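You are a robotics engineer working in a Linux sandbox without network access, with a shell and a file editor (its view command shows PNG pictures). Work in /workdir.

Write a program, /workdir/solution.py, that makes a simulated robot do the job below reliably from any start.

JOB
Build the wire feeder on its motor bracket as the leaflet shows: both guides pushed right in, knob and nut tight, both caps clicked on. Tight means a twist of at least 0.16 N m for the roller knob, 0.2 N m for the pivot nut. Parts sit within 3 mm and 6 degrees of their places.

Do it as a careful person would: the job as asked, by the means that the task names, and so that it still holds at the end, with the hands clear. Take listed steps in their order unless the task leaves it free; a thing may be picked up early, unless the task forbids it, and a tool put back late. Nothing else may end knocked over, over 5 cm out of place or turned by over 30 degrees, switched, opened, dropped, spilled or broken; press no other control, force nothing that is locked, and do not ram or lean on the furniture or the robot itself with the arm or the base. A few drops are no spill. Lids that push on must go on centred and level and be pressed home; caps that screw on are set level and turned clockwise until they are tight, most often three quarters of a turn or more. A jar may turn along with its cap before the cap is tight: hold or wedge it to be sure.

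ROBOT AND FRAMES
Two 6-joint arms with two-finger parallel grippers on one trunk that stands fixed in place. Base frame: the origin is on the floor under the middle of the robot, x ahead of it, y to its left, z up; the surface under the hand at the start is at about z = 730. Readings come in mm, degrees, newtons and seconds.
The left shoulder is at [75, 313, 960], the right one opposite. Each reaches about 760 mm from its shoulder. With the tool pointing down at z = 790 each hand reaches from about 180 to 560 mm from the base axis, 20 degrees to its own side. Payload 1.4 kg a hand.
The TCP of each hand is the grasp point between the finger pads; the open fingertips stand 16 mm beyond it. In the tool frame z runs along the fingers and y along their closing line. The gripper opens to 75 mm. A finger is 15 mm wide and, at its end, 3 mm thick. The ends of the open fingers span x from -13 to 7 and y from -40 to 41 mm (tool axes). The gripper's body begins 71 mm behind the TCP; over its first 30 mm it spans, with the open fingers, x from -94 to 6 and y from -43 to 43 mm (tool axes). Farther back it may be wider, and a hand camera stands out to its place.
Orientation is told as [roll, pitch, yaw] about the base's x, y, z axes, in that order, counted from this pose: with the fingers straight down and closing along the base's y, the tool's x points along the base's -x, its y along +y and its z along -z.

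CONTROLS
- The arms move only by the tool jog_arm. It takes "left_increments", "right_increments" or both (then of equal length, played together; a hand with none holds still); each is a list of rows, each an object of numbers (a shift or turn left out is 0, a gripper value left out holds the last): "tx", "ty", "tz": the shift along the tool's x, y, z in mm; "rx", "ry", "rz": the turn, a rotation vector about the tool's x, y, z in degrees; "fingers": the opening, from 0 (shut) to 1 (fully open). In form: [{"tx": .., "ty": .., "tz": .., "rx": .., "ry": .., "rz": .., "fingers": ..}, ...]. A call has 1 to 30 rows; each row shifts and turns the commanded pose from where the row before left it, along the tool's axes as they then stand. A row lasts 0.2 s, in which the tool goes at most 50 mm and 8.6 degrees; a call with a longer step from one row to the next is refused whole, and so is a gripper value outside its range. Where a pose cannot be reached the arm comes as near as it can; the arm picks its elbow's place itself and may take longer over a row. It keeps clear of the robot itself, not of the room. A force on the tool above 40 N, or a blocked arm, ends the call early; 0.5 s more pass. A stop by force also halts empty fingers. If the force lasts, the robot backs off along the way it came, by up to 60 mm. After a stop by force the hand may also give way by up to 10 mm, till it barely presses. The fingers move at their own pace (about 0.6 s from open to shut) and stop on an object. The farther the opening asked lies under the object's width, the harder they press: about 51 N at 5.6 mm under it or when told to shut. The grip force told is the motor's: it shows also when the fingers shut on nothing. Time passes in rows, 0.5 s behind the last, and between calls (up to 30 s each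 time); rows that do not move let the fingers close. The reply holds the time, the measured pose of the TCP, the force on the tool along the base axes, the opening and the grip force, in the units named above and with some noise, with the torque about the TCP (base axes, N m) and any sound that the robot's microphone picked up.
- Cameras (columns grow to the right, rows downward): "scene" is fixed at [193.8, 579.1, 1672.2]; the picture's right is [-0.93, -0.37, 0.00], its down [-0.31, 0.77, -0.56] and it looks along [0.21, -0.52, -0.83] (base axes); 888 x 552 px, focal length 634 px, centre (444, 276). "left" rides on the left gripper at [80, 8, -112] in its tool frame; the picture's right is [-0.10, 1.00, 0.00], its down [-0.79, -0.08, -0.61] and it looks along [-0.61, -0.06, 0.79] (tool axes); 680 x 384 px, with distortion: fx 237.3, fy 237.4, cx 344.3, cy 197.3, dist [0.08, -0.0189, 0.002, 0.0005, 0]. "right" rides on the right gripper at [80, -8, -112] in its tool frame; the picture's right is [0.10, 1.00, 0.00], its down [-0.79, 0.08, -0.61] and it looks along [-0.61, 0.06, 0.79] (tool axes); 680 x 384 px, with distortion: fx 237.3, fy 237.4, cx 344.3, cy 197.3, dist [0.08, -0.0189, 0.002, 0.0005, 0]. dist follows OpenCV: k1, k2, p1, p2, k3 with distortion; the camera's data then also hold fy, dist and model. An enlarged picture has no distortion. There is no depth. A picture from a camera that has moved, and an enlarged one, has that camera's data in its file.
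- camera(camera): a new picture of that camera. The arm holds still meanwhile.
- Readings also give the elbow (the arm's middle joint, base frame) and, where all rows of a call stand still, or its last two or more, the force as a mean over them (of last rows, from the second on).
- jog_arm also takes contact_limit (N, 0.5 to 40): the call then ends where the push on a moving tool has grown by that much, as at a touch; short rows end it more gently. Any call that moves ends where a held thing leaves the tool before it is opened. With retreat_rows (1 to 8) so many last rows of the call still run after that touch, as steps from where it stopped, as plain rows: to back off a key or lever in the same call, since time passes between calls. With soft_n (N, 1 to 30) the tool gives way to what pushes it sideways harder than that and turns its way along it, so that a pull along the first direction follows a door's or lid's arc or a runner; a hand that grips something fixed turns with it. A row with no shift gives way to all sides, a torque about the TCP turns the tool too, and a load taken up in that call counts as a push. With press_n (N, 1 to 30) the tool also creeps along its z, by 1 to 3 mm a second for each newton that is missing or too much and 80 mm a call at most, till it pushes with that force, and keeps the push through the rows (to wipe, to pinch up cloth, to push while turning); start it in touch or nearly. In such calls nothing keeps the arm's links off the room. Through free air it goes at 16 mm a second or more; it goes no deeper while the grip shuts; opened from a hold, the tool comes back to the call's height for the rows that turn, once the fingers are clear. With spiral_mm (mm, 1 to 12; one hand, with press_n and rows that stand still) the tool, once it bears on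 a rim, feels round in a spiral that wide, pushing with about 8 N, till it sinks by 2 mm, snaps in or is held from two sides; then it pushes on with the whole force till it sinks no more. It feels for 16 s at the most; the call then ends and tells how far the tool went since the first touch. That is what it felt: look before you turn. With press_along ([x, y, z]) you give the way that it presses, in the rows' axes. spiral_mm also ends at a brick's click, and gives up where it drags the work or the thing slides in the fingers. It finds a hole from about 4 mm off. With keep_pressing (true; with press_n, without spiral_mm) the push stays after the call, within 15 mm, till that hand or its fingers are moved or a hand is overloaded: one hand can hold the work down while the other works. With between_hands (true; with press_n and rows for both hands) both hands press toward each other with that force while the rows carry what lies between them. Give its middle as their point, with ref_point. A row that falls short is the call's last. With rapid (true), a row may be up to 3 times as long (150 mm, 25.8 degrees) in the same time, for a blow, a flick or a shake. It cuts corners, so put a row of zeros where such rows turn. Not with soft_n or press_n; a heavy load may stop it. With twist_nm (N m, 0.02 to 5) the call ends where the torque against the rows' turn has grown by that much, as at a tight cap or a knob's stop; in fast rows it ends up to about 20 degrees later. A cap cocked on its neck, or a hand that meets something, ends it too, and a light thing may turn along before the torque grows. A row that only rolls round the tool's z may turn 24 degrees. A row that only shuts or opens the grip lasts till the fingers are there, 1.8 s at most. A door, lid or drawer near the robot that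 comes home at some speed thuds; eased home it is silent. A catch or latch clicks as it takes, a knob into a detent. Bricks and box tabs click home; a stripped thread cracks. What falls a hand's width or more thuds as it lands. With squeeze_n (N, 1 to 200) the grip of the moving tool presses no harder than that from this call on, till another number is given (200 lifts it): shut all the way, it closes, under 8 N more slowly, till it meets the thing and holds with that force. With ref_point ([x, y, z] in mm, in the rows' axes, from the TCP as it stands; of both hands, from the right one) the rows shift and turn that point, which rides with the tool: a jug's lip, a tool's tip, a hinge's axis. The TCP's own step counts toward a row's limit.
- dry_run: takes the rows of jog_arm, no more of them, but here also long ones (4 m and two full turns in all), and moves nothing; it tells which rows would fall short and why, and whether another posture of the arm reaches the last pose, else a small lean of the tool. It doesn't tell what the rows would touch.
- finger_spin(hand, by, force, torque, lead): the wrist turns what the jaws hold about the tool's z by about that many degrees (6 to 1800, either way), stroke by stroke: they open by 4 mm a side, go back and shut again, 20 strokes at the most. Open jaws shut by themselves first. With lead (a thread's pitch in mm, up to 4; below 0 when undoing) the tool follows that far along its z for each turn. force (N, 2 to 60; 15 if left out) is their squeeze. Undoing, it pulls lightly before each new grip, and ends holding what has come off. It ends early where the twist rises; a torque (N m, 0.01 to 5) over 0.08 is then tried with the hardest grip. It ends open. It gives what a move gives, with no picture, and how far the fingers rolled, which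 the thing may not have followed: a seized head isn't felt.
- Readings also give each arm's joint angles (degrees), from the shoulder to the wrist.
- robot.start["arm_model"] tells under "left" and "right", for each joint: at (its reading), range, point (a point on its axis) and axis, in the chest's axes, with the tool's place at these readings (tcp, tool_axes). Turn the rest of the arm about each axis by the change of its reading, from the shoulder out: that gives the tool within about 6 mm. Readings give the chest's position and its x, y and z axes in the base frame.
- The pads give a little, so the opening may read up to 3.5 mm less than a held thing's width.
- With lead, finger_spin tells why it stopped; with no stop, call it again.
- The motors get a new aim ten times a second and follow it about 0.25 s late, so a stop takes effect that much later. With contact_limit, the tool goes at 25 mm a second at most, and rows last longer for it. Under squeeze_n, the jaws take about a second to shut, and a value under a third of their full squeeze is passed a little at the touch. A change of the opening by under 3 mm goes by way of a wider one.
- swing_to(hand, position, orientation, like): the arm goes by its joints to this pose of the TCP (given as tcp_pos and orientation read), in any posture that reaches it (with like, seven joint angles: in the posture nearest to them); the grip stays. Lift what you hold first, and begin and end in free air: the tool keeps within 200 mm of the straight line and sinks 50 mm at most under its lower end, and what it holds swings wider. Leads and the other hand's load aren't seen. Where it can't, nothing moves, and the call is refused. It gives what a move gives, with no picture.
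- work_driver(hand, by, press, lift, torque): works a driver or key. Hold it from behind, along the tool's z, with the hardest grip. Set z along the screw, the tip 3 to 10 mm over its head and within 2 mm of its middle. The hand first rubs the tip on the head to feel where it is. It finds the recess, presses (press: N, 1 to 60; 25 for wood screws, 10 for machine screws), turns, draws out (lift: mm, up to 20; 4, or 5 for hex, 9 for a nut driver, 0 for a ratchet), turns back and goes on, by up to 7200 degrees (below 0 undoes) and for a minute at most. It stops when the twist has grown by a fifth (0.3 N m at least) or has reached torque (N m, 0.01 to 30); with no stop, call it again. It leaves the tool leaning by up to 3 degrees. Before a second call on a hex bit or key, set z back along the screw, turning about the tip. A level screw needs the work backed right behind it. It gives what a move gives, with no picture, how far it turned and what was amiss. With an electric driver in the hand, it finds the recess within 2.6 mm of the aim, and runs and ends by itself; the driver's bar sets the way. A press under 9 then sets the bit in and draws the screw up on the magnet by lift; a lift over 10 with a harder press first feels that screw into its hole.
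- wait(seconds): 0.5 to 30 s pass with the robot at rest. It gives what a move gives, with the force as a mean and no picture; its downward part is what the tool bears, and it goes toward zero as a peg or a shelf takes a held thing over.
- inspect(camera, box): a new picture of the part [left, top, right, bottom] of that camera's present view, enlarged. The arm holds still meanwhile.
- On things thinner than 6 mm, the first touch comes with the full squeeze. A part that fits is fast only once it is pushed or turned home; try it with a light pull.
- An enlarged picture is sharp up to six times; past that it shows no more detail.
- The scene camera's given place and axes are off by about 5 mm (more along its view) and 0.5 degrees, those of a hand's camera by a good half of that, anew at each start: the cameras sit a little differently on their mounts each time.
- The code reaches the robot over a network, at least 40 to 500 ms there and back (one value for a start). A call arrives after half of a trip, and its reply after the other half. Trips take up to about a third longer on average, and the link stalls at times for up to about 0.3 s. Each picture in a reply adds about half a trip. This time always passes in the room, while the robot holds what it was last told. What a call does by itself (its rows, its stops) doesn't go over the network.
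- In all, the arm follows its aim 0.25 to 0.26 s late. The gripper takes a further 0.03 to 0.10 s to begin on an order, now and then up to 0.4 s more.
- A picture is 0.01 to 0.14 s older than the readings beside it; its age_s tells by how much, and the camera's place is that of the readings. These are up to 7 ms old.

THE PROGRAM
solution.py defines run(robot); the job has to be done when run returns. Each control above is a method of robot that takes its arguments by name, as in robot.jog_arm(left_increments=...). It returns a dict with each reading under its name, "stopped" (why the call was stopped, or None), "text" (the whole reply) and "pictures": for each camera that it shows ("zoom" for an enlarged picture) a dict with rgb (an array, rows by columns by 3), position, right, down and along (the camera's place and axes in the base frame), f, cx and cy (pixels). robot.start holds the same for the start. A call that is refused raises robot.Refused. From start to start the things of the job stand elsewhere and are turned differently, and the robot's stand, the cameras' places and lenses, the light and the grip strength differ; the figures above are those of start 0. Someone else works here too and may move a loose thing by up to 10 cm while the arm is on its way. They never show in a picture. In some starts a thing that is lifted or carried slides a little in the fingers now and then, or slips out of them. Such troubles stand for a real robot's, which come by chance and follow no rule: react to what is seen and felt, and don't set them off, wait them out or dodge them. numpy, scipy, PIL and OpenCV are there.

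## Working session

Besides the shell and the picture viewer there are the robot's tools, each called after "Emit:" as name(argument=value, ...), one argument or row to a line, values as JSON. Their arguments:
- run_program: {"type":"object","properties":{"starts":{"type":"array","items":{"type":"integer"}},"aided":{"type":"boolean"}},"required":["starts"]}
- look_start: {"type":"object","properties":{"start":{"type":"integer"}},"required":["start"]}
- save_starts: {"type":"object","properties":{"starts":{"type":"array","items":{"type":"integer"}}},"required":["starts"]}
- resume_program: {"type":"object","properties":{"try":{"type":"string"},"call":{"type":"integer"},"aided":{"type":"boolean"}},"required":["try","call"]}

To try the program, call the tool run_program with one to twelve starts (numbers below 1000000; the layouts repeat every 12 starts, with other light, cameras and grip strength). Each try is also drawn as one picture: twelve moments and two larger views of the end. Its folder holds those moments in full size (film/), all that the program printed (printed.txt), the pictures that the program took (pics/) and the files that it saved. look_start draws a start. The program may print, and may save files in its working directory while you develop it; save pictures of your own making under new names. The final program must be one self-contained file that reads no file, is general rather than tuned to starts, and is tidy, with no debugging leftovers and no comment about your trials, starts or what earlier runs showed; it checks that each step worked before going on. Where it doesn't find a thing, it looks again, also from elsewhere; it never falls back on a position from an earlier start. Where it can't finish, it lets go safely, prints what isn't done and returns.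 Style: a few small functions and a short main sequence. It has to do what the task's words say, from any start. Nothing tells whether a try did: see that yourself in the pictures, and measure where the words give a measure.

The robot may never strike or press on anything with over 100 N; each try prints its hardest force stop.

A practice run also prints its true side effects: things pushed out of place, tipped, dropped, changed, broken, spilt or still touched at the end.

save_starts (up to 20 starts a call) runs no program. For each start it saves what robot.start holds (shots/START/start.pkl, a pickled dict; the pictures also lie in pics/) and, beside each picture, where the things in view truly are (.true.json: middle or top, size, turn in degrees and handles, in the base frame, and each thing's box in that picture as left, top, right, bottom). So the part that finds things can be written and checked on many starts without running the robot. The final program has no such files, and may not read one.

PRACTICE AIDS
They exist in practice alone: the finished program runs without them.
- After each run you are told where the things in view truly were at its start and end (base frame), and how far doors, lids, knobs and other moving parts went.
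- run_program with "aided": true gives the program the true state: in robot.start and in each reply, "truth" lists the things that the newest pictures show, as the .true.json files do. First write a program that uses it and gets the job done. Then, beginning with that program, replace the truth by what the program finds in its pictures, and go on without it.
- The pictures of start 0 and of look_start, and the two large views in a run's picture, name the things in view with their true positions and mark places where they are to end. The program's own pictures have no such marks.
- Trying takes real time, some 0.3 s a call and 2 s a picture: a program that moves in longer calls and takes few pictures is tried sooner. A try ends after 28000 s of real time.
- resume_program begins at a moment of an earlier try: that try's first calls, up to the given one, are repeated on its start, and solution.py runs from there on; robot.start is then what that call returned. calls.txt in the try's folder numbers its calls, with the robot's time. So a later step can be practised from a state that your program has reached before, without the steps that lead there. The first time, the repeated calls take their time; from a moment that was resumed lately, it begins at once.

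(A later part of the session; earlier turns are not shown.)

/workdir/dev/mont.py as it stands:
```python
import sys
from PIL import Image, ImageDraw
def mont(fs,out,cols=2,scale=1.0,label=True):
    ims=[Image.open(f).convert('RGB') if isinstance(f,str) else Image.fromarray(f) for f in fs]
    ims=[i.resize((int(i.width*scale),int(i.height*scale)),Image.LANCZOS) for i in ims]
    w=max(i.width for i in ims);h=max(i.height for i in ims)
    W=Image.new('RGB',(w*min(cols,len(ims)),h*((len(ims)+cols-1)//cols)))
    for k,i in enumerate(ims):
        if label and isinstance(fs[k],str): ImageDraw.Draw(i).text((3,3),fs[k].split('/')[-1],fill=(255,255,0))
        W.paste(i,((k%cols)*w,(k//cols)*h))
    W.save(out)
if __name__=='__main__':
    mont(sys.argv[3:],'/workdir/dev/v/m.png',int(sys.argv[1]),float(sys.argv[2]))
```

```bash
cd /workdir/dev && cat > kin.py <<'E'
import numpy as np, pickle, time
from scipy.spatial.transform import Rotation
np.set_printoptions(precision=2,suppress=True,linewidth=170)
X,Y,Z=np.eye(3)
SIDE={'left':1.0,'right':-1.0}
DOWN=np.diag([-1.,1,-1,1])
LIM=np.array([[-145,145],[-88,118],[14,175],[-88,88],[-88,88],[-118,118.]])
def turn(axis,deg):
    T=np.eye(4);T[:3,:3]=Rotation.from_rotvec(np.asarray(axis,float)*np.radians(deg)).as_matrix();return T
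def shift(*v):
    T=np.eye(4);T[:3,3]=np.ravel(v);return T
inv=np.linalg.inv
def pose(p,rpy):
    T=shift(p);T[:3,:3]=Rotation.from_euler('xyz',rpy,degrees=True).as_matrix();return T@DOWN
def rpy(T): return Rotation.from_matrix((T@DOWN)[:3,:3]).as_euler('xyz',degrees=True)
def tw(T): return np.r_[T[:3,3],Rotation.from_matrix(T[:3,:3]).as_rotvec(degrees=True)]
def untw(v):
    T=shift(v[:3]);T[:3,:3]=Rotation.from_rotvec(v[3:],degrees=True).as_matrix();return T
def frames(h,q):
    A=shift(60,300*SIDE[h],960)@turn(Z,q[0]);B=A@shift(20,0,0)@turn(Y,q[1]);C=B@shift(0,0,264)@turn(Y,q[2]-90)
    D=C@shift(245,0,60)@turn(Y,q[3]-90);E=D@shift(0,0,-74)@turn(X,q[4]);F=E@turn(Z,q[5])
    return A,B,C,D,E,F,F@DOWN@shift(44,0,166.3)
def fk(h,q): return frames(h,q)[-1]
def ik(h,T):
    T=np.asarray(T)
    w=T[...,:3,3]-T[...,:3,:3]@[44,0,166.3]-[60,300*SIDE[h],960]
    az=np.arctan2(w[...,1],w[...,0]);c,s=np.cos(az)[...,None],np.sin(az)[...,None]
    R=(T@DOWN)[...,:3,:3]
    m0=c*R[...,0,:]+s*R[...,1,:];m1=c*R[...,1,:]-s*R[...,0,:]
    ph=np.arctan2(m0[...,2],R[...,2,2]);r6=np.arcsin(np.clip(-m1[...,2],-1,1));r7=np.arctan2(m1[...,0],m1[...,1])
    r=np.hypot(w[...,0],w[...,1])-20+74*np.sin(ph);z=w[...,2]+74*np.cos(ph)
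    a,b=264,np.hypot(245,60)
    with np.errstate(invalid='ignore'):
        bend=np.arccos((r*r+z*z-a*a-b*b)/(2*a*b))
    q2=np.arctan2(r,z)-np.arctan2(b*np.sin(bend),a+b*np.cos(bend))
    q4=bend+np.arctan2(60,245)
    return np.degrees(np.stack([az,q2,q4,ph-q2-q4+np.pi,r6,r7],-1))
def ok(q,m=0): return np.all((q>LIM[:,0]+m)&(q<LIM[:,1]-m),-1)
def jread(h,r):
    j=r[h+'_joint angles'];s=SIDE[h]
    return np.array([-s*j[0],j[1],j[3],j[4],s*(j[5]-90),s*j[6]])
def read(h,r): return pose(r[h+'_tcp_pos'],r[h+'_orientation'])
class Arm:
    def __init__(s,robot,h):
        s.robot=robot;s.h=h;s.r=robot.start;s.cmd=read(h,s.r);s.log=[]
    def note(s,r,tag):
        s.r=r;s.log.append((tag,s.cmd.copy(),{k:v for k,v in r.items() if k not in('pictures','text')}))
        if r['stopped']: print('STOP',r['stopped'])
        return r
    @property
    def now(s): return read(s.h,s.r)
    def swing(s,T,tag='swing'):
        r=s.robot.swing_to(hand=s.h,position=T[:3,3].tolist(),orientation=rpy(T).tolist());s.cmd=T.copy();return s.note(r,tag)
    def path(s,Ts,tag='',fingers=None,**kw):
        rows=[]
        for T in Ts:
            rows.append(dict(zip(('tx','ty','tz','rx','ry','rz'),map(float,tw(inv(s.cmd)@T)))));s.cmd=T.copy()
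        if fingers is not None: rows[0]['fingers']=fingers
        return s.note(s.robot.jog_arm(**{s.h+'_increments':rows},**kw),tag)
    def line(s,T,step=40,tag='',**kw):
        v=tw(inv(s.cmd)@T);n=int(max(1,np.ceil(max(np.linalg.norm(v[:3])/step,np.linalg.norm(v[3:])/8))))
        return s.path([s.cmd@untw(v*(i+1)/n) for i in range(n)],tag,**kw)
if __name__=='__main__':
    for s in range(3):
        d=pickle.load(open(f'/workdir/shots/{s}/start.pkl','rb'))
        for h in SIDE: print(jread(h,d),ik(h,read(h,d)),tw(inv(fk(h,ik(h,read(h,d))))@read(h,d)))
E
python3 kin.py; cd ..; cat > solution.py <<'E'
import sys; sys.path.insert(0,'/workdir/dev')
from kin import *
def run(robot):
    t0=time.time(); print('t0',t0)
    rng=np.random.default_rng(1)
    L=Arm(robot,'left');A=Arm(robot,'right')
    L.swing(pose([250,400,980],[0,0,0]))
    T0=pose([400,-100,900],[0,-10,30])
    A.swing(T0)
    for mode in ('plain','jd','jd2','cd'):
        for k in range(10):
            T=shift(rng.normal(size=3)*5)@T0
            q=ik('right',T)
            if mode=='plain': Ts=[T,T]
            if mode=='jd':
                Ts=[fk('right',q+np.array([1,1,-1.5,2,2,2.])*a*(-1)**i) for i,a in enumerate(np.linspace(1,0,9))]
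            if mode=='jd2':
                Ts=[fk('right',q+np.array([1,1,-1.5,2,2,2.])*a*(-1)**i) for i,a in enumerate(np.linspace(.8,0,7)) for _ in range(2)]
            if mode=='cd':
                Ts=[fk('right',q+np.array([1,1,-1.5,2,2,2.])*a) for a in (1,1,.5,.2,0)]
            r=A.path(Ts,mode)
            print(mode,r['time'],A.now[:3,3]-T[:3,3],ik('right',A.now)-q,r['right_force'],r['right_torque'])
    for k in range(6):
        r=A.path([A.cmd]*5,'still');print('still',r['time'],A.now[:3,3]-T[:3,3],ik('right',A.now)-q,r['right_force'],r['right_torque'])
    pickle.dump(A.log,open('log.pkl','wb'))
    print('t1',time.time()-t0)
E
```

```text
[ 39.6   5.1 101.1  74.1   1.3 -39. ] [ 39.54   5.13 101.03  74.11   1.25 -39.05] [-0.  0.  0. -0. -0. -0.]
[-27.    5.5 100.7  74.1  -1.2  26.7] [-27.04   5.51 100.72  74.04  -1.25  26.75] [ 0.  0.  0. -0.  0.  0.]
[-43.1  14.7  88.9  75.7  -0.9  42.7] [-43.12  14.77  88.88  75.75  -0.8   42.72] [-0. -0. -0.  0. -0. -0.]
[ 7.8  2.6 92.7 84.1  0.6 -7.6] [ 7.79  2.6  92.63 84.2   0.53 -7.69] [ 0.  0. -0. -0. -0. -0.]
[-30.1  13.7  90.5  76.4  -0.5  29.8] [-30.13  13.74  90.42  76.43  -0.57  29.83] [0. 0. 0. 0. 0. 0.]
[ 29.   11.7  92.9  74.5   0.7 -28.9] [ 29.02  11.69  92.92  74.55   0.68 -28.83] [ 0.  0.  0. -0. -0.  0.]
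```

Emit:
run_program(
  starts=[0,1,2],
)

```text
start 0: the program ran to its end; ended at 97 s after 48 calls; force stops 0; side effects: none; picture: runs/005_start0/film.png
truly, at the start (base frame, mm): feed motor bracket middle [394.0, -7.0, 781.0], turned 84.0 degrees; drive roller middle [611.0, 370.0, 736.0], turned 93.0 degrees; inlet guide middle [468.0, 400.0, 736.0], turned -22.0 degrees; outlet guide middle [446.0, -211.0, 746.0], turned -168.0 degrees; pressure arm middle [368.0, 183.0, 753.0], turned 72.0 degrees; pressure bearing middle [582.0, -36.0, 734.0], turned -13.0 degrees; tension lever middle [601.0, -149.0, 738.0], turned -140.0 degrees; roller knob middle [298.0, 237.0, 738.0], turned -139.0 degrees; pivot nut middle [519.0, 217.0, 747.0], turned 74.0 degrees; bearing cap middle [306.0, -266.0, 736.0], turned -108.0 degrees; lever cap middle [362.0, -237.0, 746.0], turned -179.0 degrees; locking peg middle [322.0, -564.0, 747.0], turned -90.0 degrees; castor wheel middle [426.0, -501.0, 746.0], turned to -0.1 degrees (shut 0.0, open 360.0); castor bag middle [433.0, -528.0, 751.0]; castor fork middle [433.0, -520.0, 750.0], turned to -1.6 degrees (shut 0.0, open 360.0); base castor middle [436.0, -539.0, 755.0], turned 174.0 degrees
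truly, at the end (base frame, mm): feed motor bracket middle [394.0, -7.0, 781.0], turned 84.0 degrees; drive roller middle [611.0, 370.0, 736.0], turned 93.0 degrees; inlet guide middle [468.0, 400.0, 736.0], turned -22.0 degrees; outlet guide middle [446.0, -211.0, 746.0], turned -168.0 degrees; pressure arm middle [368.0, 183.0, 753.0], turned 72.0 degrees; pressure bearing middle [582.0, -36.0, 734.0], turned -13.0 degrees; tension lever middle [601.0, -149.0, 738.0], turned -140.0 degrees; roller knob middle [298.0, 237.0, 738.0], turned -139.0 degrees; pivot nut middle [519.0, 217.0, 747.0], turned 74.0 degrees; bearing cap middle [306.0, -266.0, 736.0], turned -108.0 degrees; lever cap middle [362.0, -237.0, 746.0], turned -179.0 degrees; lever parts board middle [460.0, -200.0, 742.0], turned -90.0 degrees; roller parts board middle [460.0, 280.0, 742.0], turned -90.0 degrees; wire feeder leaflet middle [802.0, -22.0, 863.0], turned -91.0 degrees; castor wheel middle [426.0, -501.0, 746.0], turned to -0.1 degrees (shut 0.0, open 360.0); castor fork middle [433.0, -520.0, 750.0], turned to -1.6 degrees (shut 0.0, open 360.0)
truly, parts that move: castor wheel turns from 0 (shut) to 360 (open) degrees: -0.1 at the start, -0.1 to -0.1 on the way, -0.1 at the end; castor fork turns from 0 (shut) to 360 (open) degrees: -1.6 at the start, -1.6 to -1.6 on the way, -1.6 at the end
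04, 0.02, -0.01]
jd2 46.9 [-0.08 -0.5  -0.16] [-0.05 -0.16  0.28 -0.22  0.01  0.05] [0.2, -0.3, -0.3] [-0.03, 0.04, 0.0]
jd2 50.3 [-2.07 -1.02 -2.11] [ 0.02 -0.14  0.71 -0.27  0.   -0.03] [-0.1, -0.2, 0.8] [-0.01, 0.02, 0.02]
jd2 53.8 [-0.15 -0.86 -4.07] [-0.06  0.53  0.15 -0.17 -0.1  -0.04] [-0.4, 0.6, -0.5] [0.01, -0.05, 0.0]
jd2 57.2 [-0.78 -0.47 -0.69] [-0.   -0.08  0.28 -0.1   0.    0.  ] [-0.8, 0.7, -1.3] [0.02, -0.02, 0.01]
jd2 60.7 [-0.75 -0.57 -3.78] [-0.01  0.43  0.23 -0.16  0.02  0.11] [0.8, 1.1, -2.0] [0.06, -0.08, -0.01]
jd2 64.1 [-2.67 -1.05 -2.62] [-0.02 -0.02  0.65 -0.13  0.2   0.02] [0.4, 0.3, -0.2] [0.0, 0.03, 0.03]
jd2 67.6 [-0.52 -0.3   0.2 ] [ 0.09 -0.24  0.32 -0.18 -0.2   0.01] [-2.1, -1.4, 0.8] [0.06, -0.01, -0.04]
jd2 71.0 [-0.89  0.57 -4.24] [ 0.09  0.45  0.29 -0.35  0.07 -0.18] [2.8, 1.6, -0.1] [0.02, -0.02, 0.0]
cd 72.6 [-1.78  2.72  2.07] [ 0.23 -0.12 -0.3   0.41  0.66  0.36] [4.1, 2.5, 1.6] [-0.01, 0.09, 0.08]
cd 74.2 [-2.31  2.72  0.35] [ 0.14  0.23 -0.42  0.58  0.97  0.35] [1.9, 2.2, 0.8] [0.02, 0.07, 0.06]
cd 75.8 [-3.41  1.53 -4.27] [ 0.21  0.68 -0.03  0.35  0.67  0.39] [5.8, 3.5, -0.5] [-0.01, 0.09, 0.06]
cd 77.4 [-3.86  1.96 -5.21] [ 0.33  0.55  0.38 -0.03  0.53  0.17] [6.8, 3.6, 1.8] [0.0, 0.12, 0.04]
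cd 79.0 [-2.67  2.55 -1.89] [ 0.14  0.43 -0.2   0.36  0.95  0.25] [-1.1, -0.3, 0.0] [0.05, -0.01, 0.01]
cd 80.6 [-2.41  2.58 -1.13] [ 0.22  0.26 -0.13  0.28  0.78  0.47] [3.6, 2.2, 0.9] [-0.02, 0.13, 0.04]
cd 82.2 [-3.47  1.76 -0.06] [ 0.19 -0.38  0.6  -0.11  0.77  0.4 ] [1.8, 1.9, 0.7] [0.07, 0.05, 0.05]
cd 83.9 [-3.72  1.46 -6.36] [0.19 0.77 0.32 0.02 0.8  0.61] [4.3, 2.7, 0.7] [0.01, 0.07, 0.06]
cd 85.6 [-3.37  2.23 -3.63] [0.16 0.44 0.18 0.08 0.96 0.33] [-0.7, 0.5, 0.0] [0.0, 0.03, 0.06]
cd 87.2 [-3.15  1.67 -4.43] [ 0.16  0.92 -0.35  0.64  0.74  0.34] [2.3, 2.4, 0.4] [0.01, 0.05, 0.05]
still 88.8 [-3.15  1.67 -4.33] [ 0.16  0.91 -0.37  0.66  0.74  0.34] [2.4, 1.3, 0.8] [0.02, 0.07, 0.03]
still 90.4 [-3.15  1.57 -4.33] [ 0.15  0.9  -0.35  0.66  0.75  0.35] [1.7, 1.6, 0.3] [0.0, 0.1, 0.07]
still 92.0 [-3.15  1.47 -4.33] [ 0.14  0.89 -0.33  0.65  0.75  0.36] [3.6, 2.2, -0.3] [0.02, 0.08, 0.07]
still 93.6 [-3.05  1.47 -4.33] [ 0.13  0.91 -0.36  0.66  0.75  0.37] [2.3, 1.7, 0.9] [0.04, 0.06, 0.06]
still 95.2 [-3.05  1.37 -4.33] [ 0.12  0.9  -0.35  0.66  0.75  0.38] [2.9, 1.3, 0.5] [-0.02, 0.05, 0.01]
still 96.8 [-3.05  1.37 -4.23] [ 0.12  0.9  -0.36  0.68  0.75  0.38] [2.8, 1.4, 0.0] [0.03, 0.05, 0.03]
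t1 66.96285462379456

start 1: the program ran to its end; ended at 112 s after 48 calls; force stops 0; side effects: none; picture: runs/005_start1/film.png
truly, at the start (base frame, mm): feed motor bracket middle [463.0, -117.0, 781.0], turned -87.0 degrees; drive roller middle [236.0, -65.0, 736.0], turned -176.0 degrees; inlet guide middle [487.0, 124.0, 746.0], turned -164.0 degrees; outlet guide middle [456.0, -394.0, 746.0], turned 127.0 degrees; pressure arm middle [366.0, 235.0, 754.0], turned -159.0 degrees; pressure bearing middle [295.0, -183.0, 734.0], turned -86.0 degrees; tension lever middle [285.0, -379.0, 738.0], turned 5.0 degrees; roller knob middle [303.0, -70.0, 738.0], turned 81.0 degrees; pivot nut middle [493.0, 12.0, 737.0], turned -4.0 degrees; bearing cap middle [257.0, -464.0, 736.0], turned -141.0 degrees; lever cap middle [369.0, -481.0, 736.0], turned -7.0 degrees; roller parts board middle [403.0, 154.0, 742.0], turned -103.0 degrees; lever parts board middle [423.0, -324.0, 742.0], turned -96.0 degrees
truly, at the end (base frame, mm): feed motor bracket middle [463.0, -117.0, 781.0], turned -87.0 degrees; drive roller middle [236.0, -65.0, 736.0], turned -176.0 degrees; inlet guide middle [487.0, 124.0, 746.0], turned -164.0 degrees; outlet guide middle [456.0, -394.0, 746.0], turned 127.0 degrees; pressure arm middle [366.0, 235.0, 754.0], turned -159.0 degrees; pressure bearing middle [295.0, -183.0, 734.0], turned -86.0 degrees; tension lever middle [285.0, -379.0, 738.0], turned 5.0 degrees; roller knob middle [303.0, -70.0, 738.0], turned 81.0 degrees; pivot nut middle [493.0, 12.0, 737.0], turned -4.0 degrees; bearing cap middle [257.0, -464.0, 736.0], turned -141.0 degrees; lever cap middle [369.0, -481.0, 736.0], turned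 -7.0 degrees; lever parts board middle [423.0, -324.0, 742.0], turned -96.0 degrees; roller parts board middle [403.0, 154.0, 742.0], turned -103.0 degrees; wire feeder leaflet middle [739.0, -152.0, 863.0], turned -94.0 degrees
0.01 -0.15] [0.4, 0.5, -1.4] [0.02, -0.04, 0.03]
jd2 54.8 [-0.58  2.2   2.64] [ 0.27 -0.46  0.09 -0.13  0.06 -0.17] [-0.6, -1.4, -0.8] [0.05, 0.01, 0.03]
jd2 58.5 [-2.07 -1.42 -2.21] [-0.12 -0.19  0.8  -0.32  0.17 -0.18] [-2.4, -1.3, -0.2] [0.02, -0.02, -0.03]
jd2 62.2 [-1.85 -0.66 -5.57] [ 0.    0.48  0.57 -0.35  0.1  -0.1 ] [0.6, 0.6, -0.5] [0.0, 0.04, 0.0]
jd2 65.9 [-0.68 -0.17 -2.69] [-0.02 -0.02  0.66 -0.64  0.05 -0.27] [-0.4, -1.0, -0.1] [-0.01, 0.0, 0.04]
jd2 69.7 [-0.85 -0.97 -3.38] [-0.06  0.25  0.41 -0.26 -0.   -0.04] [1.2, 0.9, 0.6] [-0.02, 0.01, -0.01]
jd2 73.4 [-0.97  0.55 -1.72] [ 0.1   0.15  0.18 -0.13  0.08 -0.09] [5.2, 3.4, 0.5] [0.01, 0.04, 0.05]
jd2 77.1 [-1.32 -1.   -0.8 ] [ 0.01 -0.24  0.55 -0.21 -0.1  -0.01] [-2.1, -2.3, -1.2] [0.06, 0.01, 0.01]
jd2 80.8 [-1.09  0.77 -1.74] [ 0.13  0.33 -0.1   0.17  0.1  -0.03] [0.4, -0.4, -1.0] [0.02, 0.0, 0.03]
cd 82.8 [-2.98  2.32 -1.63] [ 0.39  0.33 -0.13  0.4   0.34  0.21] [2.3, 2.7, 0.3] [0.01, 0.1, 0.03]
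cd 84.7 [-3.61  2.22 -2.25] [ 0.3   0.44 -0.14  0.49  0.68  0.39] [1.1, 0.7, 1.2] [-0.05, 0.12, 0.04]
cd 86.6 [-2.71  1.23 -5.07] [ 0.26  1.11 -0.5   0.69  0.42  0.73] [3.0, 3.1, -0.2] [0.01, 0.07, 0.06]
cd 88.5 [-2.66  1.66 -5.61] [ 0.21  0.86 -0.    0.14  0.56  0.39] [4.9, 3.2, 0.2] [0.0, 0.07, 0.03]
cd 90.4 [-3.97  1.75 -3.19] [ 0.44  0.53 -0.05  0.52  0.27  0.35] [2.6, 2.3, 0.6] [0.01, 0.05, 0.07]
cd 92.4 [-4.11  0.98 -3.43] [0.28 0.35 0.28 0.28 0.48 0.52] [3.5, 2.3, 1.6] [0.0, 0.09, 0.06]
cd 94.4 [-3.97  1.06  0.44] [ 0.18 -0.48  0.64  0.05  0.69  0.51] [-0.4, 0.1, 0.6] [0.09, 0.04, 0.08]
cd 96.3 [-3.02  1.36 -4.96] [ 0.24  1.02 -0.39  0.67  0.46  0.36] [7.9, 3.3, 0.5] [-0.02, 0.15, 0.1]
cd 98.2 [-4.27  2.03 -3.43] [ 0.4   0.71 -0.27  0.76  0.41 -0.  ] [1.7, 0.9, -0.5] [0.03, 0.05, 0.05]
cd 100.2 [-4.95  1.47 -5.73] [0.44 0.69 0.29 0.32 0.35 0.36] [4.2, 2.6, -0.8] [0.01, 0.08, 0.09]
still 102.1 [-4.95  1.37 -5.73] [0.43 0.68 0.31 0.31 0.35 0.37] [2.3, 2.2, 0.5] [0.01, 0.07, 0.06]
still 104.0 [-4.95  1.27 -5.63] [0.42 0.67 0.31 0.33 0.35 0.38] [2.6, 2.5, 0.2] [0.0, 0.07, 0.03]
still 105.9 [-4.85  1.17 -5.63] [0.4  0.68 0.3  0.33 0.35 0.4 ] [2.5, 2.0, -1.1] [-0.01, 0.07, 0.05]
still 107.8 [-4.85  1.17 -5.53] [0.4  0.67 0.28 0.35 0.35 0.4 ] [2.4, 2.2, -0.1] [0.02, 0.09, 0.03]
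still 109.8 [-4.85  1.07 -5.53] [0.38 0.66 0.3  0.34 0.34 0.32] [3.3, 2.1, -0.4] [0.0, 0.04, 0.06]
still 111.7 [-4.85  0.97 -5.43] [0.37 0.64 0.3  0.36 0.34 0.33] [2.1, 2.0, 0.2] [-0.02, 0.06, 0.06]
t1 74.11827945709229

start 2: the program ran to its end; ended at 102 s after 48 calls; force stops 0; side effects: none; picture: runs/005_start2/film.png
truly, at the start (base frame, mm): feed motor bracket middle [404.0, -28.0, 781.0], turned -102.0 degrees; drive roller middle [572.0, 2.0, 736.0], turned -159.0 degrees; inlet guide middle [566.0, 283.0, 736.0], turned -154.0 degrees; outlet guide middle [383.0, -188.0, 736.0], turned -143.0 degrees; pressure arm middle [222.0, 230.0, 744.0], turned -31.0 degrees; pressure bearing middle [286.0, -161.0, 734.0], turned 139.0 degrees; tension lever middle [249.0, -405.0, 738.0], turned -161.0 degrees; roller knob middle [337.0, 140.0, 748.0], turned -90.0 degrees; pivot nut middle [440.0, 120.0, 747.0], turned 38.0 degrees; bearing cap middle [258.0, -306.0, 746.0], turned -8.0 degrees; lever cap middle [356.0, -337.0, 746.0], turned 100.0 degrees; roller parts board middle [410.0, 180.0, 742.0], turned -90.0 degrees; lever parts board middle [359.0, -324.0, 742.0], turned -82.0 degrees
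truly, at the end (base frame, mm): feed motor bracket middle [404.0, -28.0, 781.0], turned -102.0 degrees; drive roller middle [572.0, 2.0, 736.0], turned -159.0 degrees; inlet guide middle [566.0, 283.0, 736.0], turned -154.0 degrees; outlet guide middle [383.0, -188.0, 736.0], turned -143.0 degrees; pressure arm middle [222.0, 230.0, 744.0], turned -31.0 degrees; pressure bearing middle [286.0, -161.0, 734.0], turned 139.0 degrees; tension lever middle [249.0, -405.0, 738.0], turned -161.0 degrees; roller knob middle [337.0, 140.0, 748.0], turned -90.0 degrees; pivot nut middle [440.0, 120.0, 747.0], turned 38.0 degrees; bearing cap middle [258.0, -306.0, 746.0], turned -8.0 degrees; lever cap middle [356.0, -337.0, 746.0], turned 100.0 degrees; lever parts board middle [359.0, -324.0, 742.0], turned -82.0 degrees; roller parts board middle [410.0, 180.0, 742.0], turned -90.0 degrees; wire feeder leaflet middle [736.0, -87.0, 863.0], turned -85.0 degrees
 -1.3] [0.02, -0.01, -0.03]
jd2 49.5 [ 0.72 -0.2   1.54] [-0.12 -0.43  0.31 -0.37  0.1   0.02] [-0.7, -0.1, 0.8] [0.0, 0.02, 0.02]
jd2 53.1 [ 0.53 -0.32 -2.01] [-0.04  0.25  0.08 -0.23 -0.09  0.04] [0.4, 0.5, 0.6] [0.01, -0.01, 0.02]
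jd2 56.6 [-0.25  1.04 -2.67] [ 0.06  0.47 -0.09 -0.08  0.2  -0.06] [0.8, 0.4, -1.7] [0.06, -0.04, 0.05]
jd2 60.1 [-0.68 -0.67  0.21] [-0.04 -0.31  0.43 -0.22 -0.03 -0.16] [0.7, 1.1, 1.0] [-0.01, 0.0, 0.02]
jd2 63.6 [-2.75 -0.67 -3.78] [ 0.03  0.12  0.7  -0.22  0.18 -0.13] [0.3, 0.0, -0.6] [-0.01, 0.03, 0.04]
jd2 67.2 [-2.57 -0.15 -3.02] [ 0.08  0.11  0.54 -0.15  0.18 -0.08] [0.1, 0.0, -0.1] [-0.01, 0.02, -0.02]
jd2 70.7 [-2.82 -2.4  -3.  ] [-0.09 -0.11  0.87 -0.16  0.02  0.09] [0.0, 0.4, 0.1] [-0.03, 0.03, 0.01]
jd2 74.2 [-0.79 -0.73 -2.74] [-0.04  0.16  0.39 -0.25 -0.01 -0.06] [3.6, 1.7, -0.1] [-0.04, 0.06, 0.05]
cd 76.0 [-3.68  1.42  0.47] [ 0.25 -0.19  0.18  0.41  0.58  0.44] [-4.1, -1.8, -1.5] [0.03, 0.03, 0.02]
cd 77.8 [-1.71  2.42  2.25] [ 0.15  0.03 -0.56  0.72  0.76  0.35] [4.8, 3.9, 1.7] [0.0, 0.08, 0.04]
cd 79.5 [-3.21  1.73 -2.97] [ 0.13  0.58 -0.18  0.5   0.87  0.36] [6.4, 4.5, 0.6] [0.0, 0.11, 0.04]
cd 81.2 [-2.56  2.16 -4.21] [ 0.26  0.98 -0.5   0.62  0.55  0.33] [3.8, 2.0, 0.4] [-0.01, 0.06, 0.03]
cd 82.9 [-3.37  1.65 -5.09] [0.17 0.7  0.13 0.16 0.75 0.23] [3.2, 1.7, 0.5] [0.03, 0.1, 0.05]
cd 84.6 [-3.51  1.68 -3.13] [ 0.26  0.52 -0.05  0.44  0.52  0.14] [4.0, 2.7, 0.6] [0.01, 0.08, 0.06]
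cd 86.4 [-2.77  2.36  0.64] [ 0.29  0.19 -0.43  0.75  0.55  0.3 ] [3.0, 1.2, 1.1] [0.0, 0.1, 0.05]
cd 88.2 [-4.22  0.66 -5.86] [0.23 0.84 0.1  0.46 0.42 0.07] [7.6, 4.9, 1.8] [0.04, 0.13, 0.09]
cd 89.9 [-3.57  1.73 -2.53] [ 0.16  0.58 -0.28  0.7   0.88  0.43] [2.5, 2.0, 0.8] [0.0, 0.09, 0.03]
cd 91.7 [-3.05  0.37 -5.43] [-0.    0.84  0.01  0.37  0.77  0.5 ] [4.6, 3.0, 1.0] [-0.04, 0.08, 0.02]
still 93.4 [-3.15  0.17 -5.53] [-0.02  0.8   0.09  0.33  0.77  0.52] [4.0, 1.9, 0.5] [0.01, 0.05, 0.06]
still 95.1 [-3.15  0.17 -5.43] [-0.02  0.79  0.07  0.35  0.77  0.52] [4.7, 2.7, 1.4] [0.01, 0.05, 0.03]
still 96.8 [-3.15  0.07 -5.43] [-0.03  0.78  0.09  0.34  0.77  0.53] [3.4, 3.3, -0.6] [0.03, 0.07, 0.03]
still 98.6 [-3.15 -0.03 -5.43] [-0.    0.77  0.11  0.33  0.67  0.5 ] [4.1, 2.1, 0.3] [0.0, 0.06, 0.05]
still 100.3 [-3.15 -0.03 -5.43] [-0.    0.77  0.11  0.33  0.67  0.5 ] [3.5, 2.1, 0.7] [0.02, 0.04, 0.08]
still 102.0 [-3.25 -0.13 -5.43] [-0.01  0.74  0.15  0.32  0.67  0.5 ] [3.5, 1.6, -0.8] [0.0, 0.08, 0.04]
t1 71.79987335205078
```

```bash
cd /workdir; ls runs; grep -h '^t[01]' runs/00[456]*/printed.txt; cat runs/004*/printed.txt
```

```text
002_start9
003_start9
005_start0
005_start1
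005_start2
t0 1798024671.6617165
t1 66.96285462379456
t0 1798024674.3751879
t1 74.11827945709229
t0 1798024669.015452
t1 71.79987335205078
cat: 'runs/004*/printed.txt': No such file or directory
```

```bash
cd /workdir/dev; cat > a1.py <<'E'
from kin import *
for s in range(3):
    log=pickle.load(open(f'../runs/005_start{s}/log.pkl','rb'))
    for mode in ('plain','jd','jd2','cd'):
        E=np.array([ik('right',read('right',r))-ik('right',c) for t,c,r in log if t==mode])
        P=np.array([read('right',r)[:3,3]-c[:3,3] for t,c,r in log if t==mode])
        print(s,mode,E.mean(0),E.std(0),P.mean(0),P.std(0))
for j in (1,2):
  log=pickle.load(open(f'../runs/005_start0/log.pkl','rb'))
  log2=pickle.load(open(f'../runs/005_start2/log.pkl','rb'))
  A=np.array([(ik('right',c)[j],ik('right',read('right',r))[j]-ik('right',c)[j],ik('right',read('right',r2))[j]-ik('right',c)[j]) for (t,c,r),(_,_,r2) in zip(log,log2) if t[:2]=='jd'])
  print(A[np.argsort(A[:,0])].T)
E
python3 a1.py
```

```text
0 plain [ 0.09  0.31 -0.24  0.26 -0.23 -0.24] [0.23 0.71 0.58 0.43 0.06 0.35] [-0.21  0.04 -0.93] [1.29 1.34 2.61]
0 jd [-0.01  0.13  0.15 -0.01 -0.03 -0.07] [0.05 0.31 0.21 0.09 0.07 0.12] [-0.67 -0.48 -1.45] [0.87 0.63 2.36]
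0 jd2 [ 0.01  0.12  0.35 -0.18 -0.01  0.01] [0.05 0.34 0.18 0.14 0.12 0.08] [-1.01 -0.55 -2.27] [0.81 0.65 1.86]
0 cd [0.2  0.38 0.   0.26 0.78 0.37] [0.05 0.38 0.33 0.25 0.14 0.11] [-3.02  2.12 -2.46] [0.65 0.48 2.6 ]
1 plain [-0.02 -0.06  0.36 -0.31  0.43  0.11] [0.25 0.73 0.47 0.39 0.05 0.25] [-0.9   0.65 -1.08] [1.43 1.44 2.9 ]
1 jd [ 0.02  0.02  0.34 -0.08  0.02 -0.08] [0.1  0.37 0.2  0.23 0.07 0.1 ] [-1.36 -0.54 -1.62] [0.81 0.92 2.72]
1 jd2 [ 0.    0.07  0.44 -0.21  0.04 -0.11] [0.13 0.29 0.27 0.21 0.07 0.08] [-1.31 -0.52 -2.29] [0.57 1.33 2.17]
1 cd [ 0.31  0.56 -0.03  0.43  0.47  0.38] [0.09 0.43 0.33 0.23 0.13 0.18] [-3.63  1.61 -3.49] [0.72 0.45 1.86]
2 plain [ 0.03  0.09  0.18 -0.22  0.37 -0.16] [0.2  0.72 0.55 0.43 0.04 0.22] [-0.77  1.2  -1.27] [1.17 1.34 2.75]
2 jd [ 0.02  0.14  0.17  0.01  0.03 -0.09] [0.07 0.41 0.11 0.18 0.08 0.06] [-1.06 -0.25 -1.58] [0.52 0.47 2.69]
2 jd2 [-0.03  0.06  0.43 -0.23  0.05 -0.02] [0.06 0.28 0.27 0.1  0.1  0.08] [-1.08 -0.67 -2.24] [1.23 0.86 1.8 ]
2 cd [ 0.19  0.51 -0.16  0.51  0.66  0.32] [0.08 0.36 0.26 0.18 0.15 0.13] [-3.17  1.62 -2.59] [0.66 0.64 2.67]
[[27.59 28.19 28.39 28.46 28.52 28.59 28.61 28.64 28.78 29.11 29.2  29.26 29.46 30.04 30.06 30.07 30.07 30.42 30.58 31.3 ]
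 [ 0.49  0.68  0.45  0.08  0.43 -0.02 -0.17  0.53  0.66  0.33  0.45 -0.05 -0.24 -0.08 -0.14 -0.23 -0.16 -0.24 -0.28  0.01]
 [ 0.65  0.44  0.72  0.    0.12  0.11 -0.22  0.47  0.72  0.39  0.16 -0.14 -0.07 -0.31  0.25 -0.29 -0.43 -0.11 -0.21 -0.27]]
[[81.12 83.41 83.44 83.97 84.14 84.18 84.57 85.24 85.53 85.6  85.66 85.68 85.84 86.32 86.34 86.7  86.79 87.17 87.34 87.41]
 [ 0.1   0.35  0.11  0.32  0.71  0.4   0.29  0.23  0.28 -0.09  0.15  0.28  0.41 -0.    0.39  0.02 -0.22  0.17  0.38  0.65]
 [-0.01  0.25  0.03  0.87  0.08  0.09  0.39  0.7   0.43  0.23 -0.09  0.31  0.56  0.07  0.21  0.23  0.37  0.51  0.2   0.54]]
```

```bash
cd /workdir; cat > solution.py <<'E'
import sys; sys.path.insert(0,'/workdir/dev')
from kin import *
def run(robot):
    L=Arm(robot,'left');A=Arm(robot,'right')
    L.swing(pose([250,400,980],[0,0,0]))
    T0=pose([440,-40,900],[0,-10,30])
    A.swing(T0)
    q=ik('right',T0)
    for s in [1]*22+[-1]*32+[1]*22:
        q=q+s*np.array([.1,.15,-.15,.15,.15,.15])
        A.path([fk('right',q)],'tri')
    pickle.dump(A.log,open('log.pkl','wb'))
E
```

```text
(no output)
```

Emit:
run_program(
  starts=[1],
)

```text
start 1: the program ran to its end; ended at 90 s after 78 calls; force stops 0; side effects: none; picture: runs/006_start1/film.png
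truly, at the start (base frame, mm): feed motor bracket middle [463.0, -117.0, 781.0], turned -87.0 degrees; drive roller middle [236.0, -65.0, 736.0], turned -176.0 degrees; inlet guide middle [487.0, 124.0, 746.0], turned -164.0 degrees; outlet guide middle [456.0, -394.0, 746.0], turned 127.0 degrees; pressure arm middle [366.0, 235.0, 754.0], turned -159.0 degrees; pressure bearing middle [295.0, -183.0, 734.0], turned -86.0 degrees; tension lever middle [285.0, -379.0, 738.0], turned 5.0 degrees; roller knob middle [303.0, -70.0, 738.0], turned 81.0 degrees; pivot nut middle [493.0, 12.0, 737.0], turned -4.0 degrees; bearing cap middle [257.0, -464.0, 736.0], turned -141.0 degrees; lever cap middle [369.0, -481.0, 736.0], turned -7.0 degrees; roller parts board middle [403.0, 154.0, 742.0], turned -103.0 degrees; lever parts board middle [423.0, -324.0, 742.0], turned -96.0 degrees
truly, at the end (base frame, mm): feed motor bracket middle [463.0, -117.0, 781.0], turned -87.0 degrees; drive roller middle [236.0, -65.0, 736.0], turned -176.0 degrees; inlet guide middle [487.0, 124.0, 746.0], turned -164.0 degrees; outlet guide middle [456.0, -394.0, 746.0], turned 127.0 degrees; pressure arm middle [366.0, 235.0, 754.0], turned -159.0 degrees; pressure bearing middle [295.0, -183.0, 734.0], turned -86.0 degrees; tension lever middle [285.0, -379.0, 738.0], turned 5.0 degrees; roller knob middle [303.0, -70.0, 738.0], turned 81.0 degrees; pivot nut middle [493.0, 12.0, 737.0], turned -4.0 degrees; bearing cap middle [257.0, -464.0, 736.0], turned -141.0 degrees; lever cap middle [369.0, -481.0, 736.0], turned -7.0 degrees; roller parts board middle [403.0, 154.0, 742.0], turned -103.0 degrees; wire feeder leaflet middle [739.0, -152.0, 863.0], turned -94.0 degrees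; lever parts board middle [423.0, -324.0, 742.0], turned -96.0 degrees
```

```bash
cd /workdir/dev; cat > plot.py <<'E'
import numpy as np,cv2
COL=[(0,0,0),(255,0,0),(0,140,0),(0,0,255),(200,120,0),(160,0,160),(0,160,160)]
def panel(series,title='',w=520,h=300,dots=False):
    im=np.full((h,w,3),255,np.uint8)
    series=[(np.arange(len(s)),np.asarray(s)) if not isinstance(s,tuple) else (np.asarray(s[0]),np.asarray(s[1])) for s in series]
    xs=np.concatenate([s[0] for s in series]);ys=np.concatenate([s[1] for s in series])
    x0,x1,y0,y1=xs.min(),xs.max()+1e-9,np.nanmin(ys),np.nanmax(ys)+1e-9
    f=lambda x,y:(int(45+(x-x0)/(x1-x0)*(w-55)),int(h-20-(y-y0)/(y1-y0)*(h-40)))
    for y in np.linspace(y0,y1,5):
        cv2.line(im,f(x0,y),f(x1,y),(220,220,220));cv2.putText(im,f'{y:.2f}',(0,f(x0,y)[1]+4),0,.38,(0,0,0))
    for x in np.linspace(x0,x1,5): cv2.putText(im,f'{x:.1f}',(f(x,y0)[0]-20,h-4),0,.38,(0,0,0))
    for (x,y),c in zip(series,COL*5):
        P=[f(a,b) for a,b in zip(x,y) if b==b]
        if not dots: cv2.polylines(im,[np.array(P)],False,c,1,cv2.LINE_AA)
        for p in P: cv2.circle(im,p,2,c,-1)
    cv2.putText(im,title,(50,12),0,.45,(0,0,0))
    return im
E
cat > a2.py <<'E'
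from kin import *
from plot import *
from mont import mont
import glob
log=pickle.load(open(sorted(glob.glob('../runs/*/log.pkl'))[-1],'rb'))
C=np.array([ik('right',c) for t,c,r in log]);Q=np.array([ik('right',read('right',r)) for t,c,r in log])
def tau(r):
    q=ik('right',read('right',r));F=frames('right',q);p=F[-1][:3,3]
    return [ (f[:3,a]@(np.cross((p-f[:3,3])/1000,r['right_force'])+r['right_torque'])) for f,a in zip(F,(2,1,1,1,0,2))]
Tq=np.array([tau(r) for t,c,r in log])
mont([panel([C[:,j],Q[:,j]],f'j{j}') for j in range(6)]+[panel([(C[:,j]-Q[:,j],Tq[:,j])],f'tau vs lag j{j}') for j in range(6)],'v/m.png',3)
E
python3 a2.py
```

```text
(no output)
```

View /workdir/dev/v/m.png

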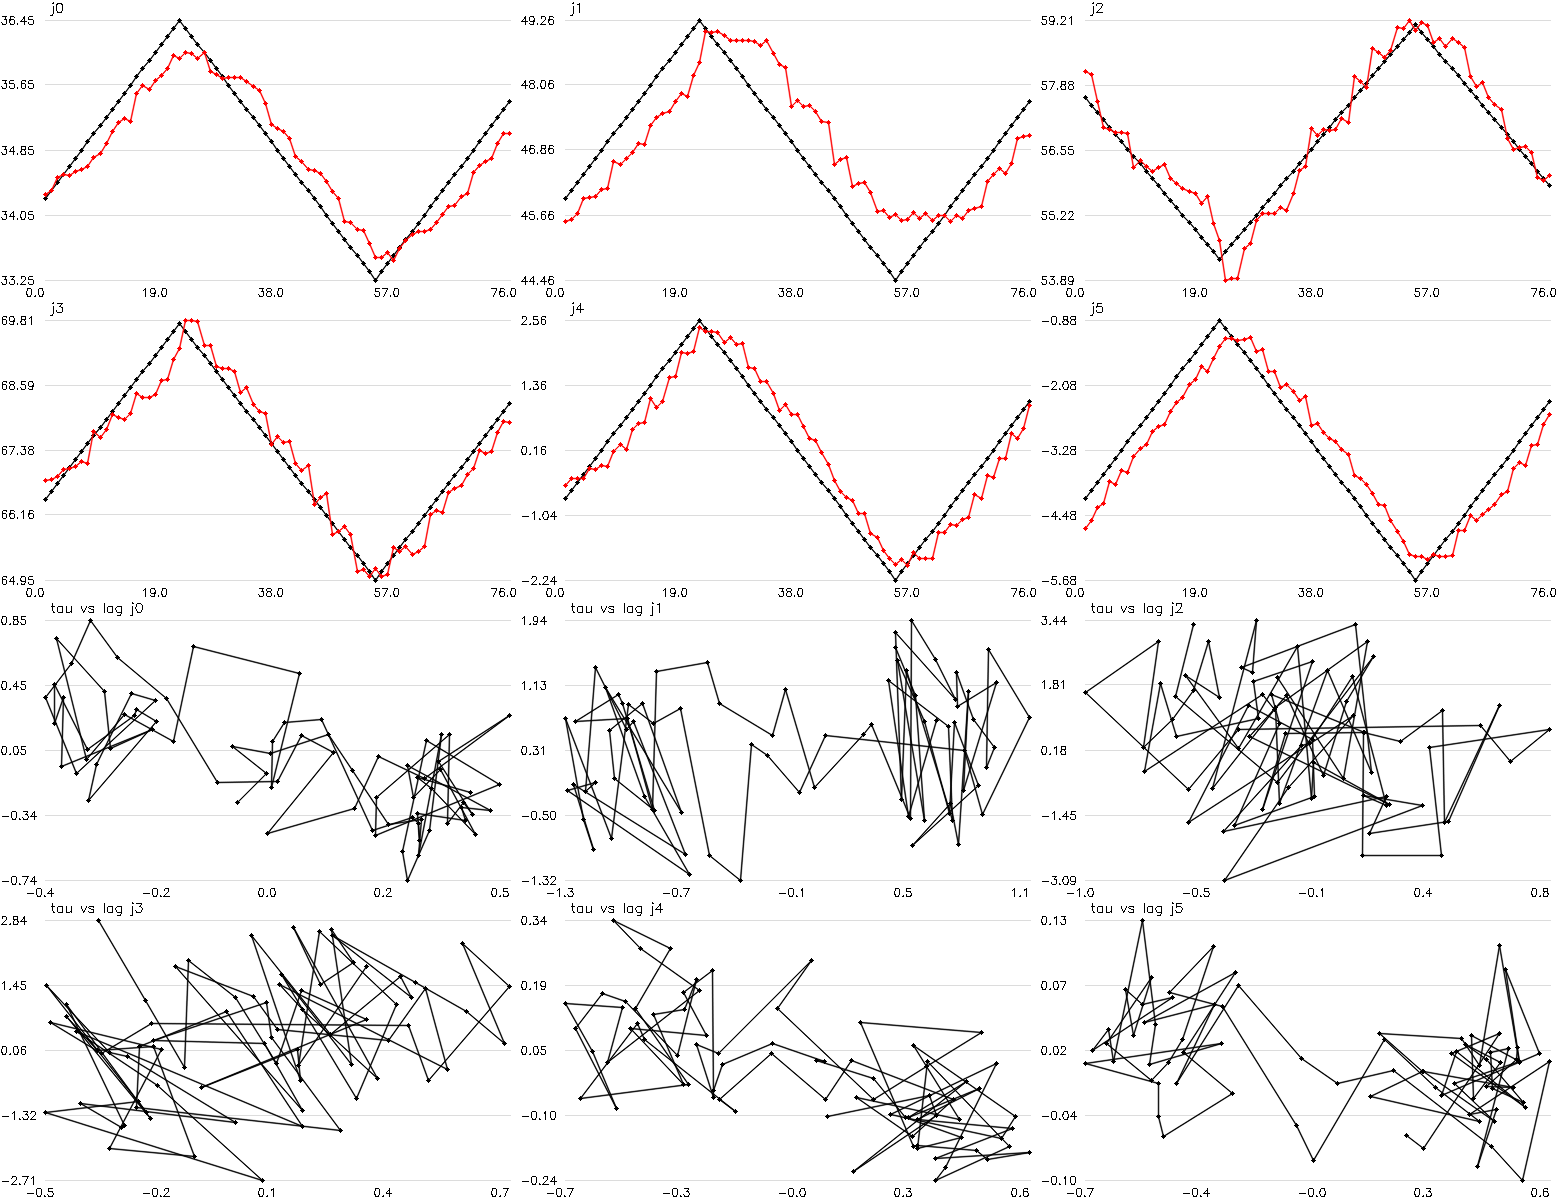

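```bash
cd /workdir; cat >> dev/kin.py <<'E'
import cv2
def campose(p):
    T=shift(p['position']);T[:3,:3]=Rotation.from_matrix(np.array([p['right'],p['down'],p['along']]).T).as_matrix();return T
def mount(robot,h): return inv(read(h,robot.start))@campose(robot.start['pictures'][h])
def zoom(robot,cam,pc,k):
    p=robot.start['pictures'][cam];H,W=p['rgb'].shape[:2]
    K=np.array([[p['f'],0,p['cx']],[0,p.get('fy',p['f']),p['cy']],[0,0,1]])
    u,v=cv2.projectPoints(np.array([pc[:3]],float),np.zeros(3),np.zeros(3),K,p.get('dist',np.zeros(5)))[0].ravel()
    w,hh=W/k/2,H/k/2
    u=np.clip(u,w,W-w);v=np.clip(v,hh,H-hh)
    return robot.inspect(camera=cam,box=[float(u-w),float(v-hh),float(u+w),float(v+hh)])['pictures']['zoom']
E
cat > solution.py <<'E'
import sys; sys.path.insert(0,'/workdir/dev')
from kin import *
def run(robot):
    rng=np.random.default_rng(2)
    arms={h:Arm(robot,h) for h in SIDE}
    b=[t for t in robot.start['truth'] if 'bracket' in t['name']][0]
    c=np.array([*b['centre'][:2],800,1.])
    park=lambda h:pose([230,420*SIDE[h],980],[0,0,30*SIDE[h]])
    for h in SIDE: arms[h].swing(park(h))
    out=[]
    S=campose(robot.start['pictures']['scene'])
    out.append(('scene',None,zoom(robot,'scene',inv(S)@(c-[0,0,25,0]),4)))
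    for h in SIDE:
        A=arms[h];M=mount(robot,h);n=0
        while n<14:
            yaw=-SIDE[h]*35+(-100+200*n/13)
            T=pose([0,0,0],[rng.uniform(-30,30),rng.uniform(-25,40),yaw])
            T[:3,3]=c[:3]-T[:3,:3]@[rng.uniform(-15,20),rng.uniform(-20,20),rng.uniform(75,120)]
            if T[2,3]<880 or (T@M)[2,3]<920 or not ok(ik(h,T),5): continue
            try: r=A.swing(T)
            except robot.Refused as e: print(e);continue
            n+=1
            pc=inv(A.now@M)@c
            out.append((h,{k:v for k,v in r.items() if k!='pictures'},zoom(robot,h,pc,1.7)))
        if h=='right':
            for k in range(12):
                A.path([A.cmd@shift(.02*(-1)**k,0,0)]);print(tw(inv(A.cmd)@A.now))
        A.swing(park(h))
    pickle.dump(out,open('views.pkl','wb'))
E
```

```text
(no output)
```

Emit:
run_program(
  starts=[2,3],
  aided=true,
)

```text
start 2: the program ran to its end; ended at 63 s after 73 calls; force stops 0; side effects: none; picture: runs/007_start2/film.png
truly, at the start (base frame, mm): feed motor bracket middle [404.0, -28.0, 781.0], turned -102.0 degrees; drive roller middle [572.0, 2.0, 736.0], turned -159.0 degrees; inlet guide middle [566.0, 283.0, 736.0], turned -154.0 degrees; outlet guide middle [383.0, -188.0, 736.0], turned -143.0 degrees; pressure arm middle [222.0, 230.0, 744.0], turned -31.0 degrees; pressure bearing middle [286.0, -161.0, 734.0], turned 139.0 degrees; tension lever middle [249.0, -405.0, 738.0], turned -161.0 degrees; roller knob middle [337.0, 140.0, 748.0], turned -90.0 degrees; pivot nut middle [440.0, 120.0, 747.0], turned 38.0 degrees; bearing cap middle [258.0, -306.0, 746.0], turned -8.0 degrees; lever cap middle [356.0, -337.0, 746.0], turned 100.0 degrees; roller parts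 board middle [410.0, 180.0, 742.0], turned -90.0 degrees; lever parts board middle [359.0, -324.0, 742.0], turned -82.0 degrees
truly, at the end (base frame, mm): feed motor bracket middle [404.0, -28.0, 781.0], turned -102.0 degrees; drive roller middle [572.0, 2.0, 736.0], turned -159.0 degrees; inlet guide middle [566.0, 283.0, 736.0], turned -154.0 degrees; outlet guide middle [383.0, -188.0, 736.0], turned -143.0 degrees; pressure arm middle [222.0, 230.0, 744.0], turned -31.0 degrees; pressure bearing middle [286.0, -161.0, 734.0], turned 139.0 degrees; tension lever middle [249.0, -405.0, 738.0], turned -161.0 degrees; roller knob middle [337.0, 140.0, 748.0], turned -90.0 degrees; pivot nut middle [440.0, 120.0, 747.0], turned 38.0 degrees; bearing cap middle [258.0, -306.0, 746.0], turned -8.0 degrees; lever cap middle [356.0, -337.0, 746.0], turned 100.0 degrees; lever parts board middle [359.0, -324.0, 742.0], turned -82.0 degrees; castor wheel middle [375.0, -601.0, 746.0], turned to -0.1 degrees (shut 0.0, open 360.0); locking peg middle [272.0, -664.0, 747.0], turned -90.0 degrees; castor fork middle [383.0, -620.0, 750.0], turned to -1.6 degrees (shut 0.0, open 360.0); castor bag middle [383.0, -628.0, 751.0]
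truly, parts that move: castor wheel turns from 0 (shut) to 360 (open) degrees: -0.1 at the start, -0.1 to -0.1 on the way, -0.1 at the end; castor fork turns from 0 (shut) to 360 (open) degrees: -1.6 at the start, -1.6 to -1.6 on the way, -1.6 at the end
[ 1.83  1.4   3.46 -0.72  0.38  0.73]
[ 1.91  1.45  3.4  -0.68  0.42  0.81]
[ 1.89  1.45  3.4  -0.68  0.42  0.81]
[ 1.91  1.58  3.33 -0.68  0.42  0.81]
[ 1.89  1.58  3.33 -0.68  0.42  0.81]
[ 2.02  1.67  3.36 -0.68  0.42  0.81]
[ 2.    1.67  3.36 -0.68  0.42  0.81]
[ 1.95  1.75  3.35 -0.68  0.42  0.81]
[ 1.95  2.03  3.44 -0.68  0.42  0.81]
[ 1.97  2.03  3.44 -0.68  0.42  0.81]
[ 1.95  2.16  3.37 -0.68  0.42  0.81]
[ 1.97  2.16  3.37 -0.68  0.42  0.81]

start 3: the program ran to its end; ended at 50 s after 73 calls; force stops 0; side effects: none; picture: runs/007_start3/film.png
truly, at the start (base frame, mm): feed motor bracket middle [415.0, -29.0, 781.0], turned 42.0 degrees; drive roller middle [242.0, 78.0, 736.0], turned -37.0 degrees; inlet guide middle [560.0, 261.0, 736.0], turned 112.0 degrees; outlet guide middle [449.0, -187.0, 746.0], turned 99.0 degrees; pressure arm middle [340.0, 337.0, 744.0], turned 3.0 degrees; pressure bearing middle [239.0, -50.0, 734.0], turned 109.0 degrees; tension lever middle [281.0, -234.0, 742.0], turned 143.0 degrees; roller knob middle [263.0, 225.0, 738.0], turned 164.0 degrees; pivot nut middle [542.0, 119.0, 737.0], turned 112.0 degrees; bearing cap middle [272.0, -321.0, 736.0], turned 140.0 degrees; lever cap middle [393.0, -374.0, 736.0], turned -60.0 degrees; roller parts board middle [410.0, 230.0, 742.0], turned -90.0 degrees; lever parts board middle [410.0, -250.0, 742.0], turned -90.0 degrees; wire feeder leaflet middle [707.0, 38.0, 863.0], turned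 -90.0 degrees
truly, at the end (base frame, mm): feed motor bracket middle [415.0, -29.0, 781.0], turned 42.0 degrees; drive roller middle [242.0, 78.0, 736.0], turned -37.0 degrees; inlet guide middle [560.0, 261.0, 736.0], turned 112.0 degrees; outlet guide middle [449.0, -187.0, 746.0], turned 99.0 degrees; pressure arm middle [340.0, 337.0, 744.0], turned 3.0 degrees; pressure bearing middle [239.0, -50.0, 734.0], turned 109.0 degrees; tension lever middle [281.0, -234.0, 742.0], turned 143.0 degrees; roller knob middle [263.0, 225.0, 738.0], turned 164.0 degrees; pivot nut middle [542.0, 119.0, 737.0], turned 112.0 degrees; bearing cap middle [272.0, -321.0, 736.0], turned 140.0 degrees; lever cap middle [393.0, -374.0, 736.0], turned -60.0 degrees; locking peg middle [272.0, -614.0, 747.0], turned -90.0 degrees; castor wheel middle [376.0, -550.0, 746.0], turned to -0.1 degrees (shut 0.0, open 360.0); castor bag middle [383.0, -578.0, 751.0]; castor fork middle [383.0, -570.0, 750.0], turned to -1.6 degrees (shut 0.0, open 360.0); base castor middle [386.0, -589.0, 755.0], turned 174.0 degrees
truly, parts that move: castor wheel turns from 0 (shut) to 360 (open) degrees: -0.1 at the start, -0.1 to -0.1 on the way, -0.1 at the end; castor fork turns from 0 (shut) to 360 (open) degrees: -1.6 at the start, -1.6 to -1.6 on the way, -1.6 at the end
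[ 1.85  0.36 -2.58  0.45  0.51  0.5 ]
[ 1.94  0.29 -2.57  0.45  0.51  0.5 ]
[ 1.85  0.22 -2.58  0.45  0.51  0.5 ]
[ 1.87  0.22 -2.58  0.45  0.51  0.5 ]
[ 1.85  0.22 -2.58  0.45  0.51  0.5 ]
[ 1.87  0.08 -2.59  0.45  0.51  0.5 ]
[ 1.86  0.08 -2.69  0.45  0.51  0.5 ]
[ 1.88  0.08 -2.69  0.45  0.51  0.5 ]
[ 1.79  0.01 -2.69  0.45  0.51  0.5 ]
[ 1.88 -0.06 -2.69  0.45  0.51  0.5 ]
[ 1.86 -0.06 -2.69  0.45  0.51  0.5 ]
[ 1.88 -0.06 -2.69  0.45  0.51  0.5 ]
```

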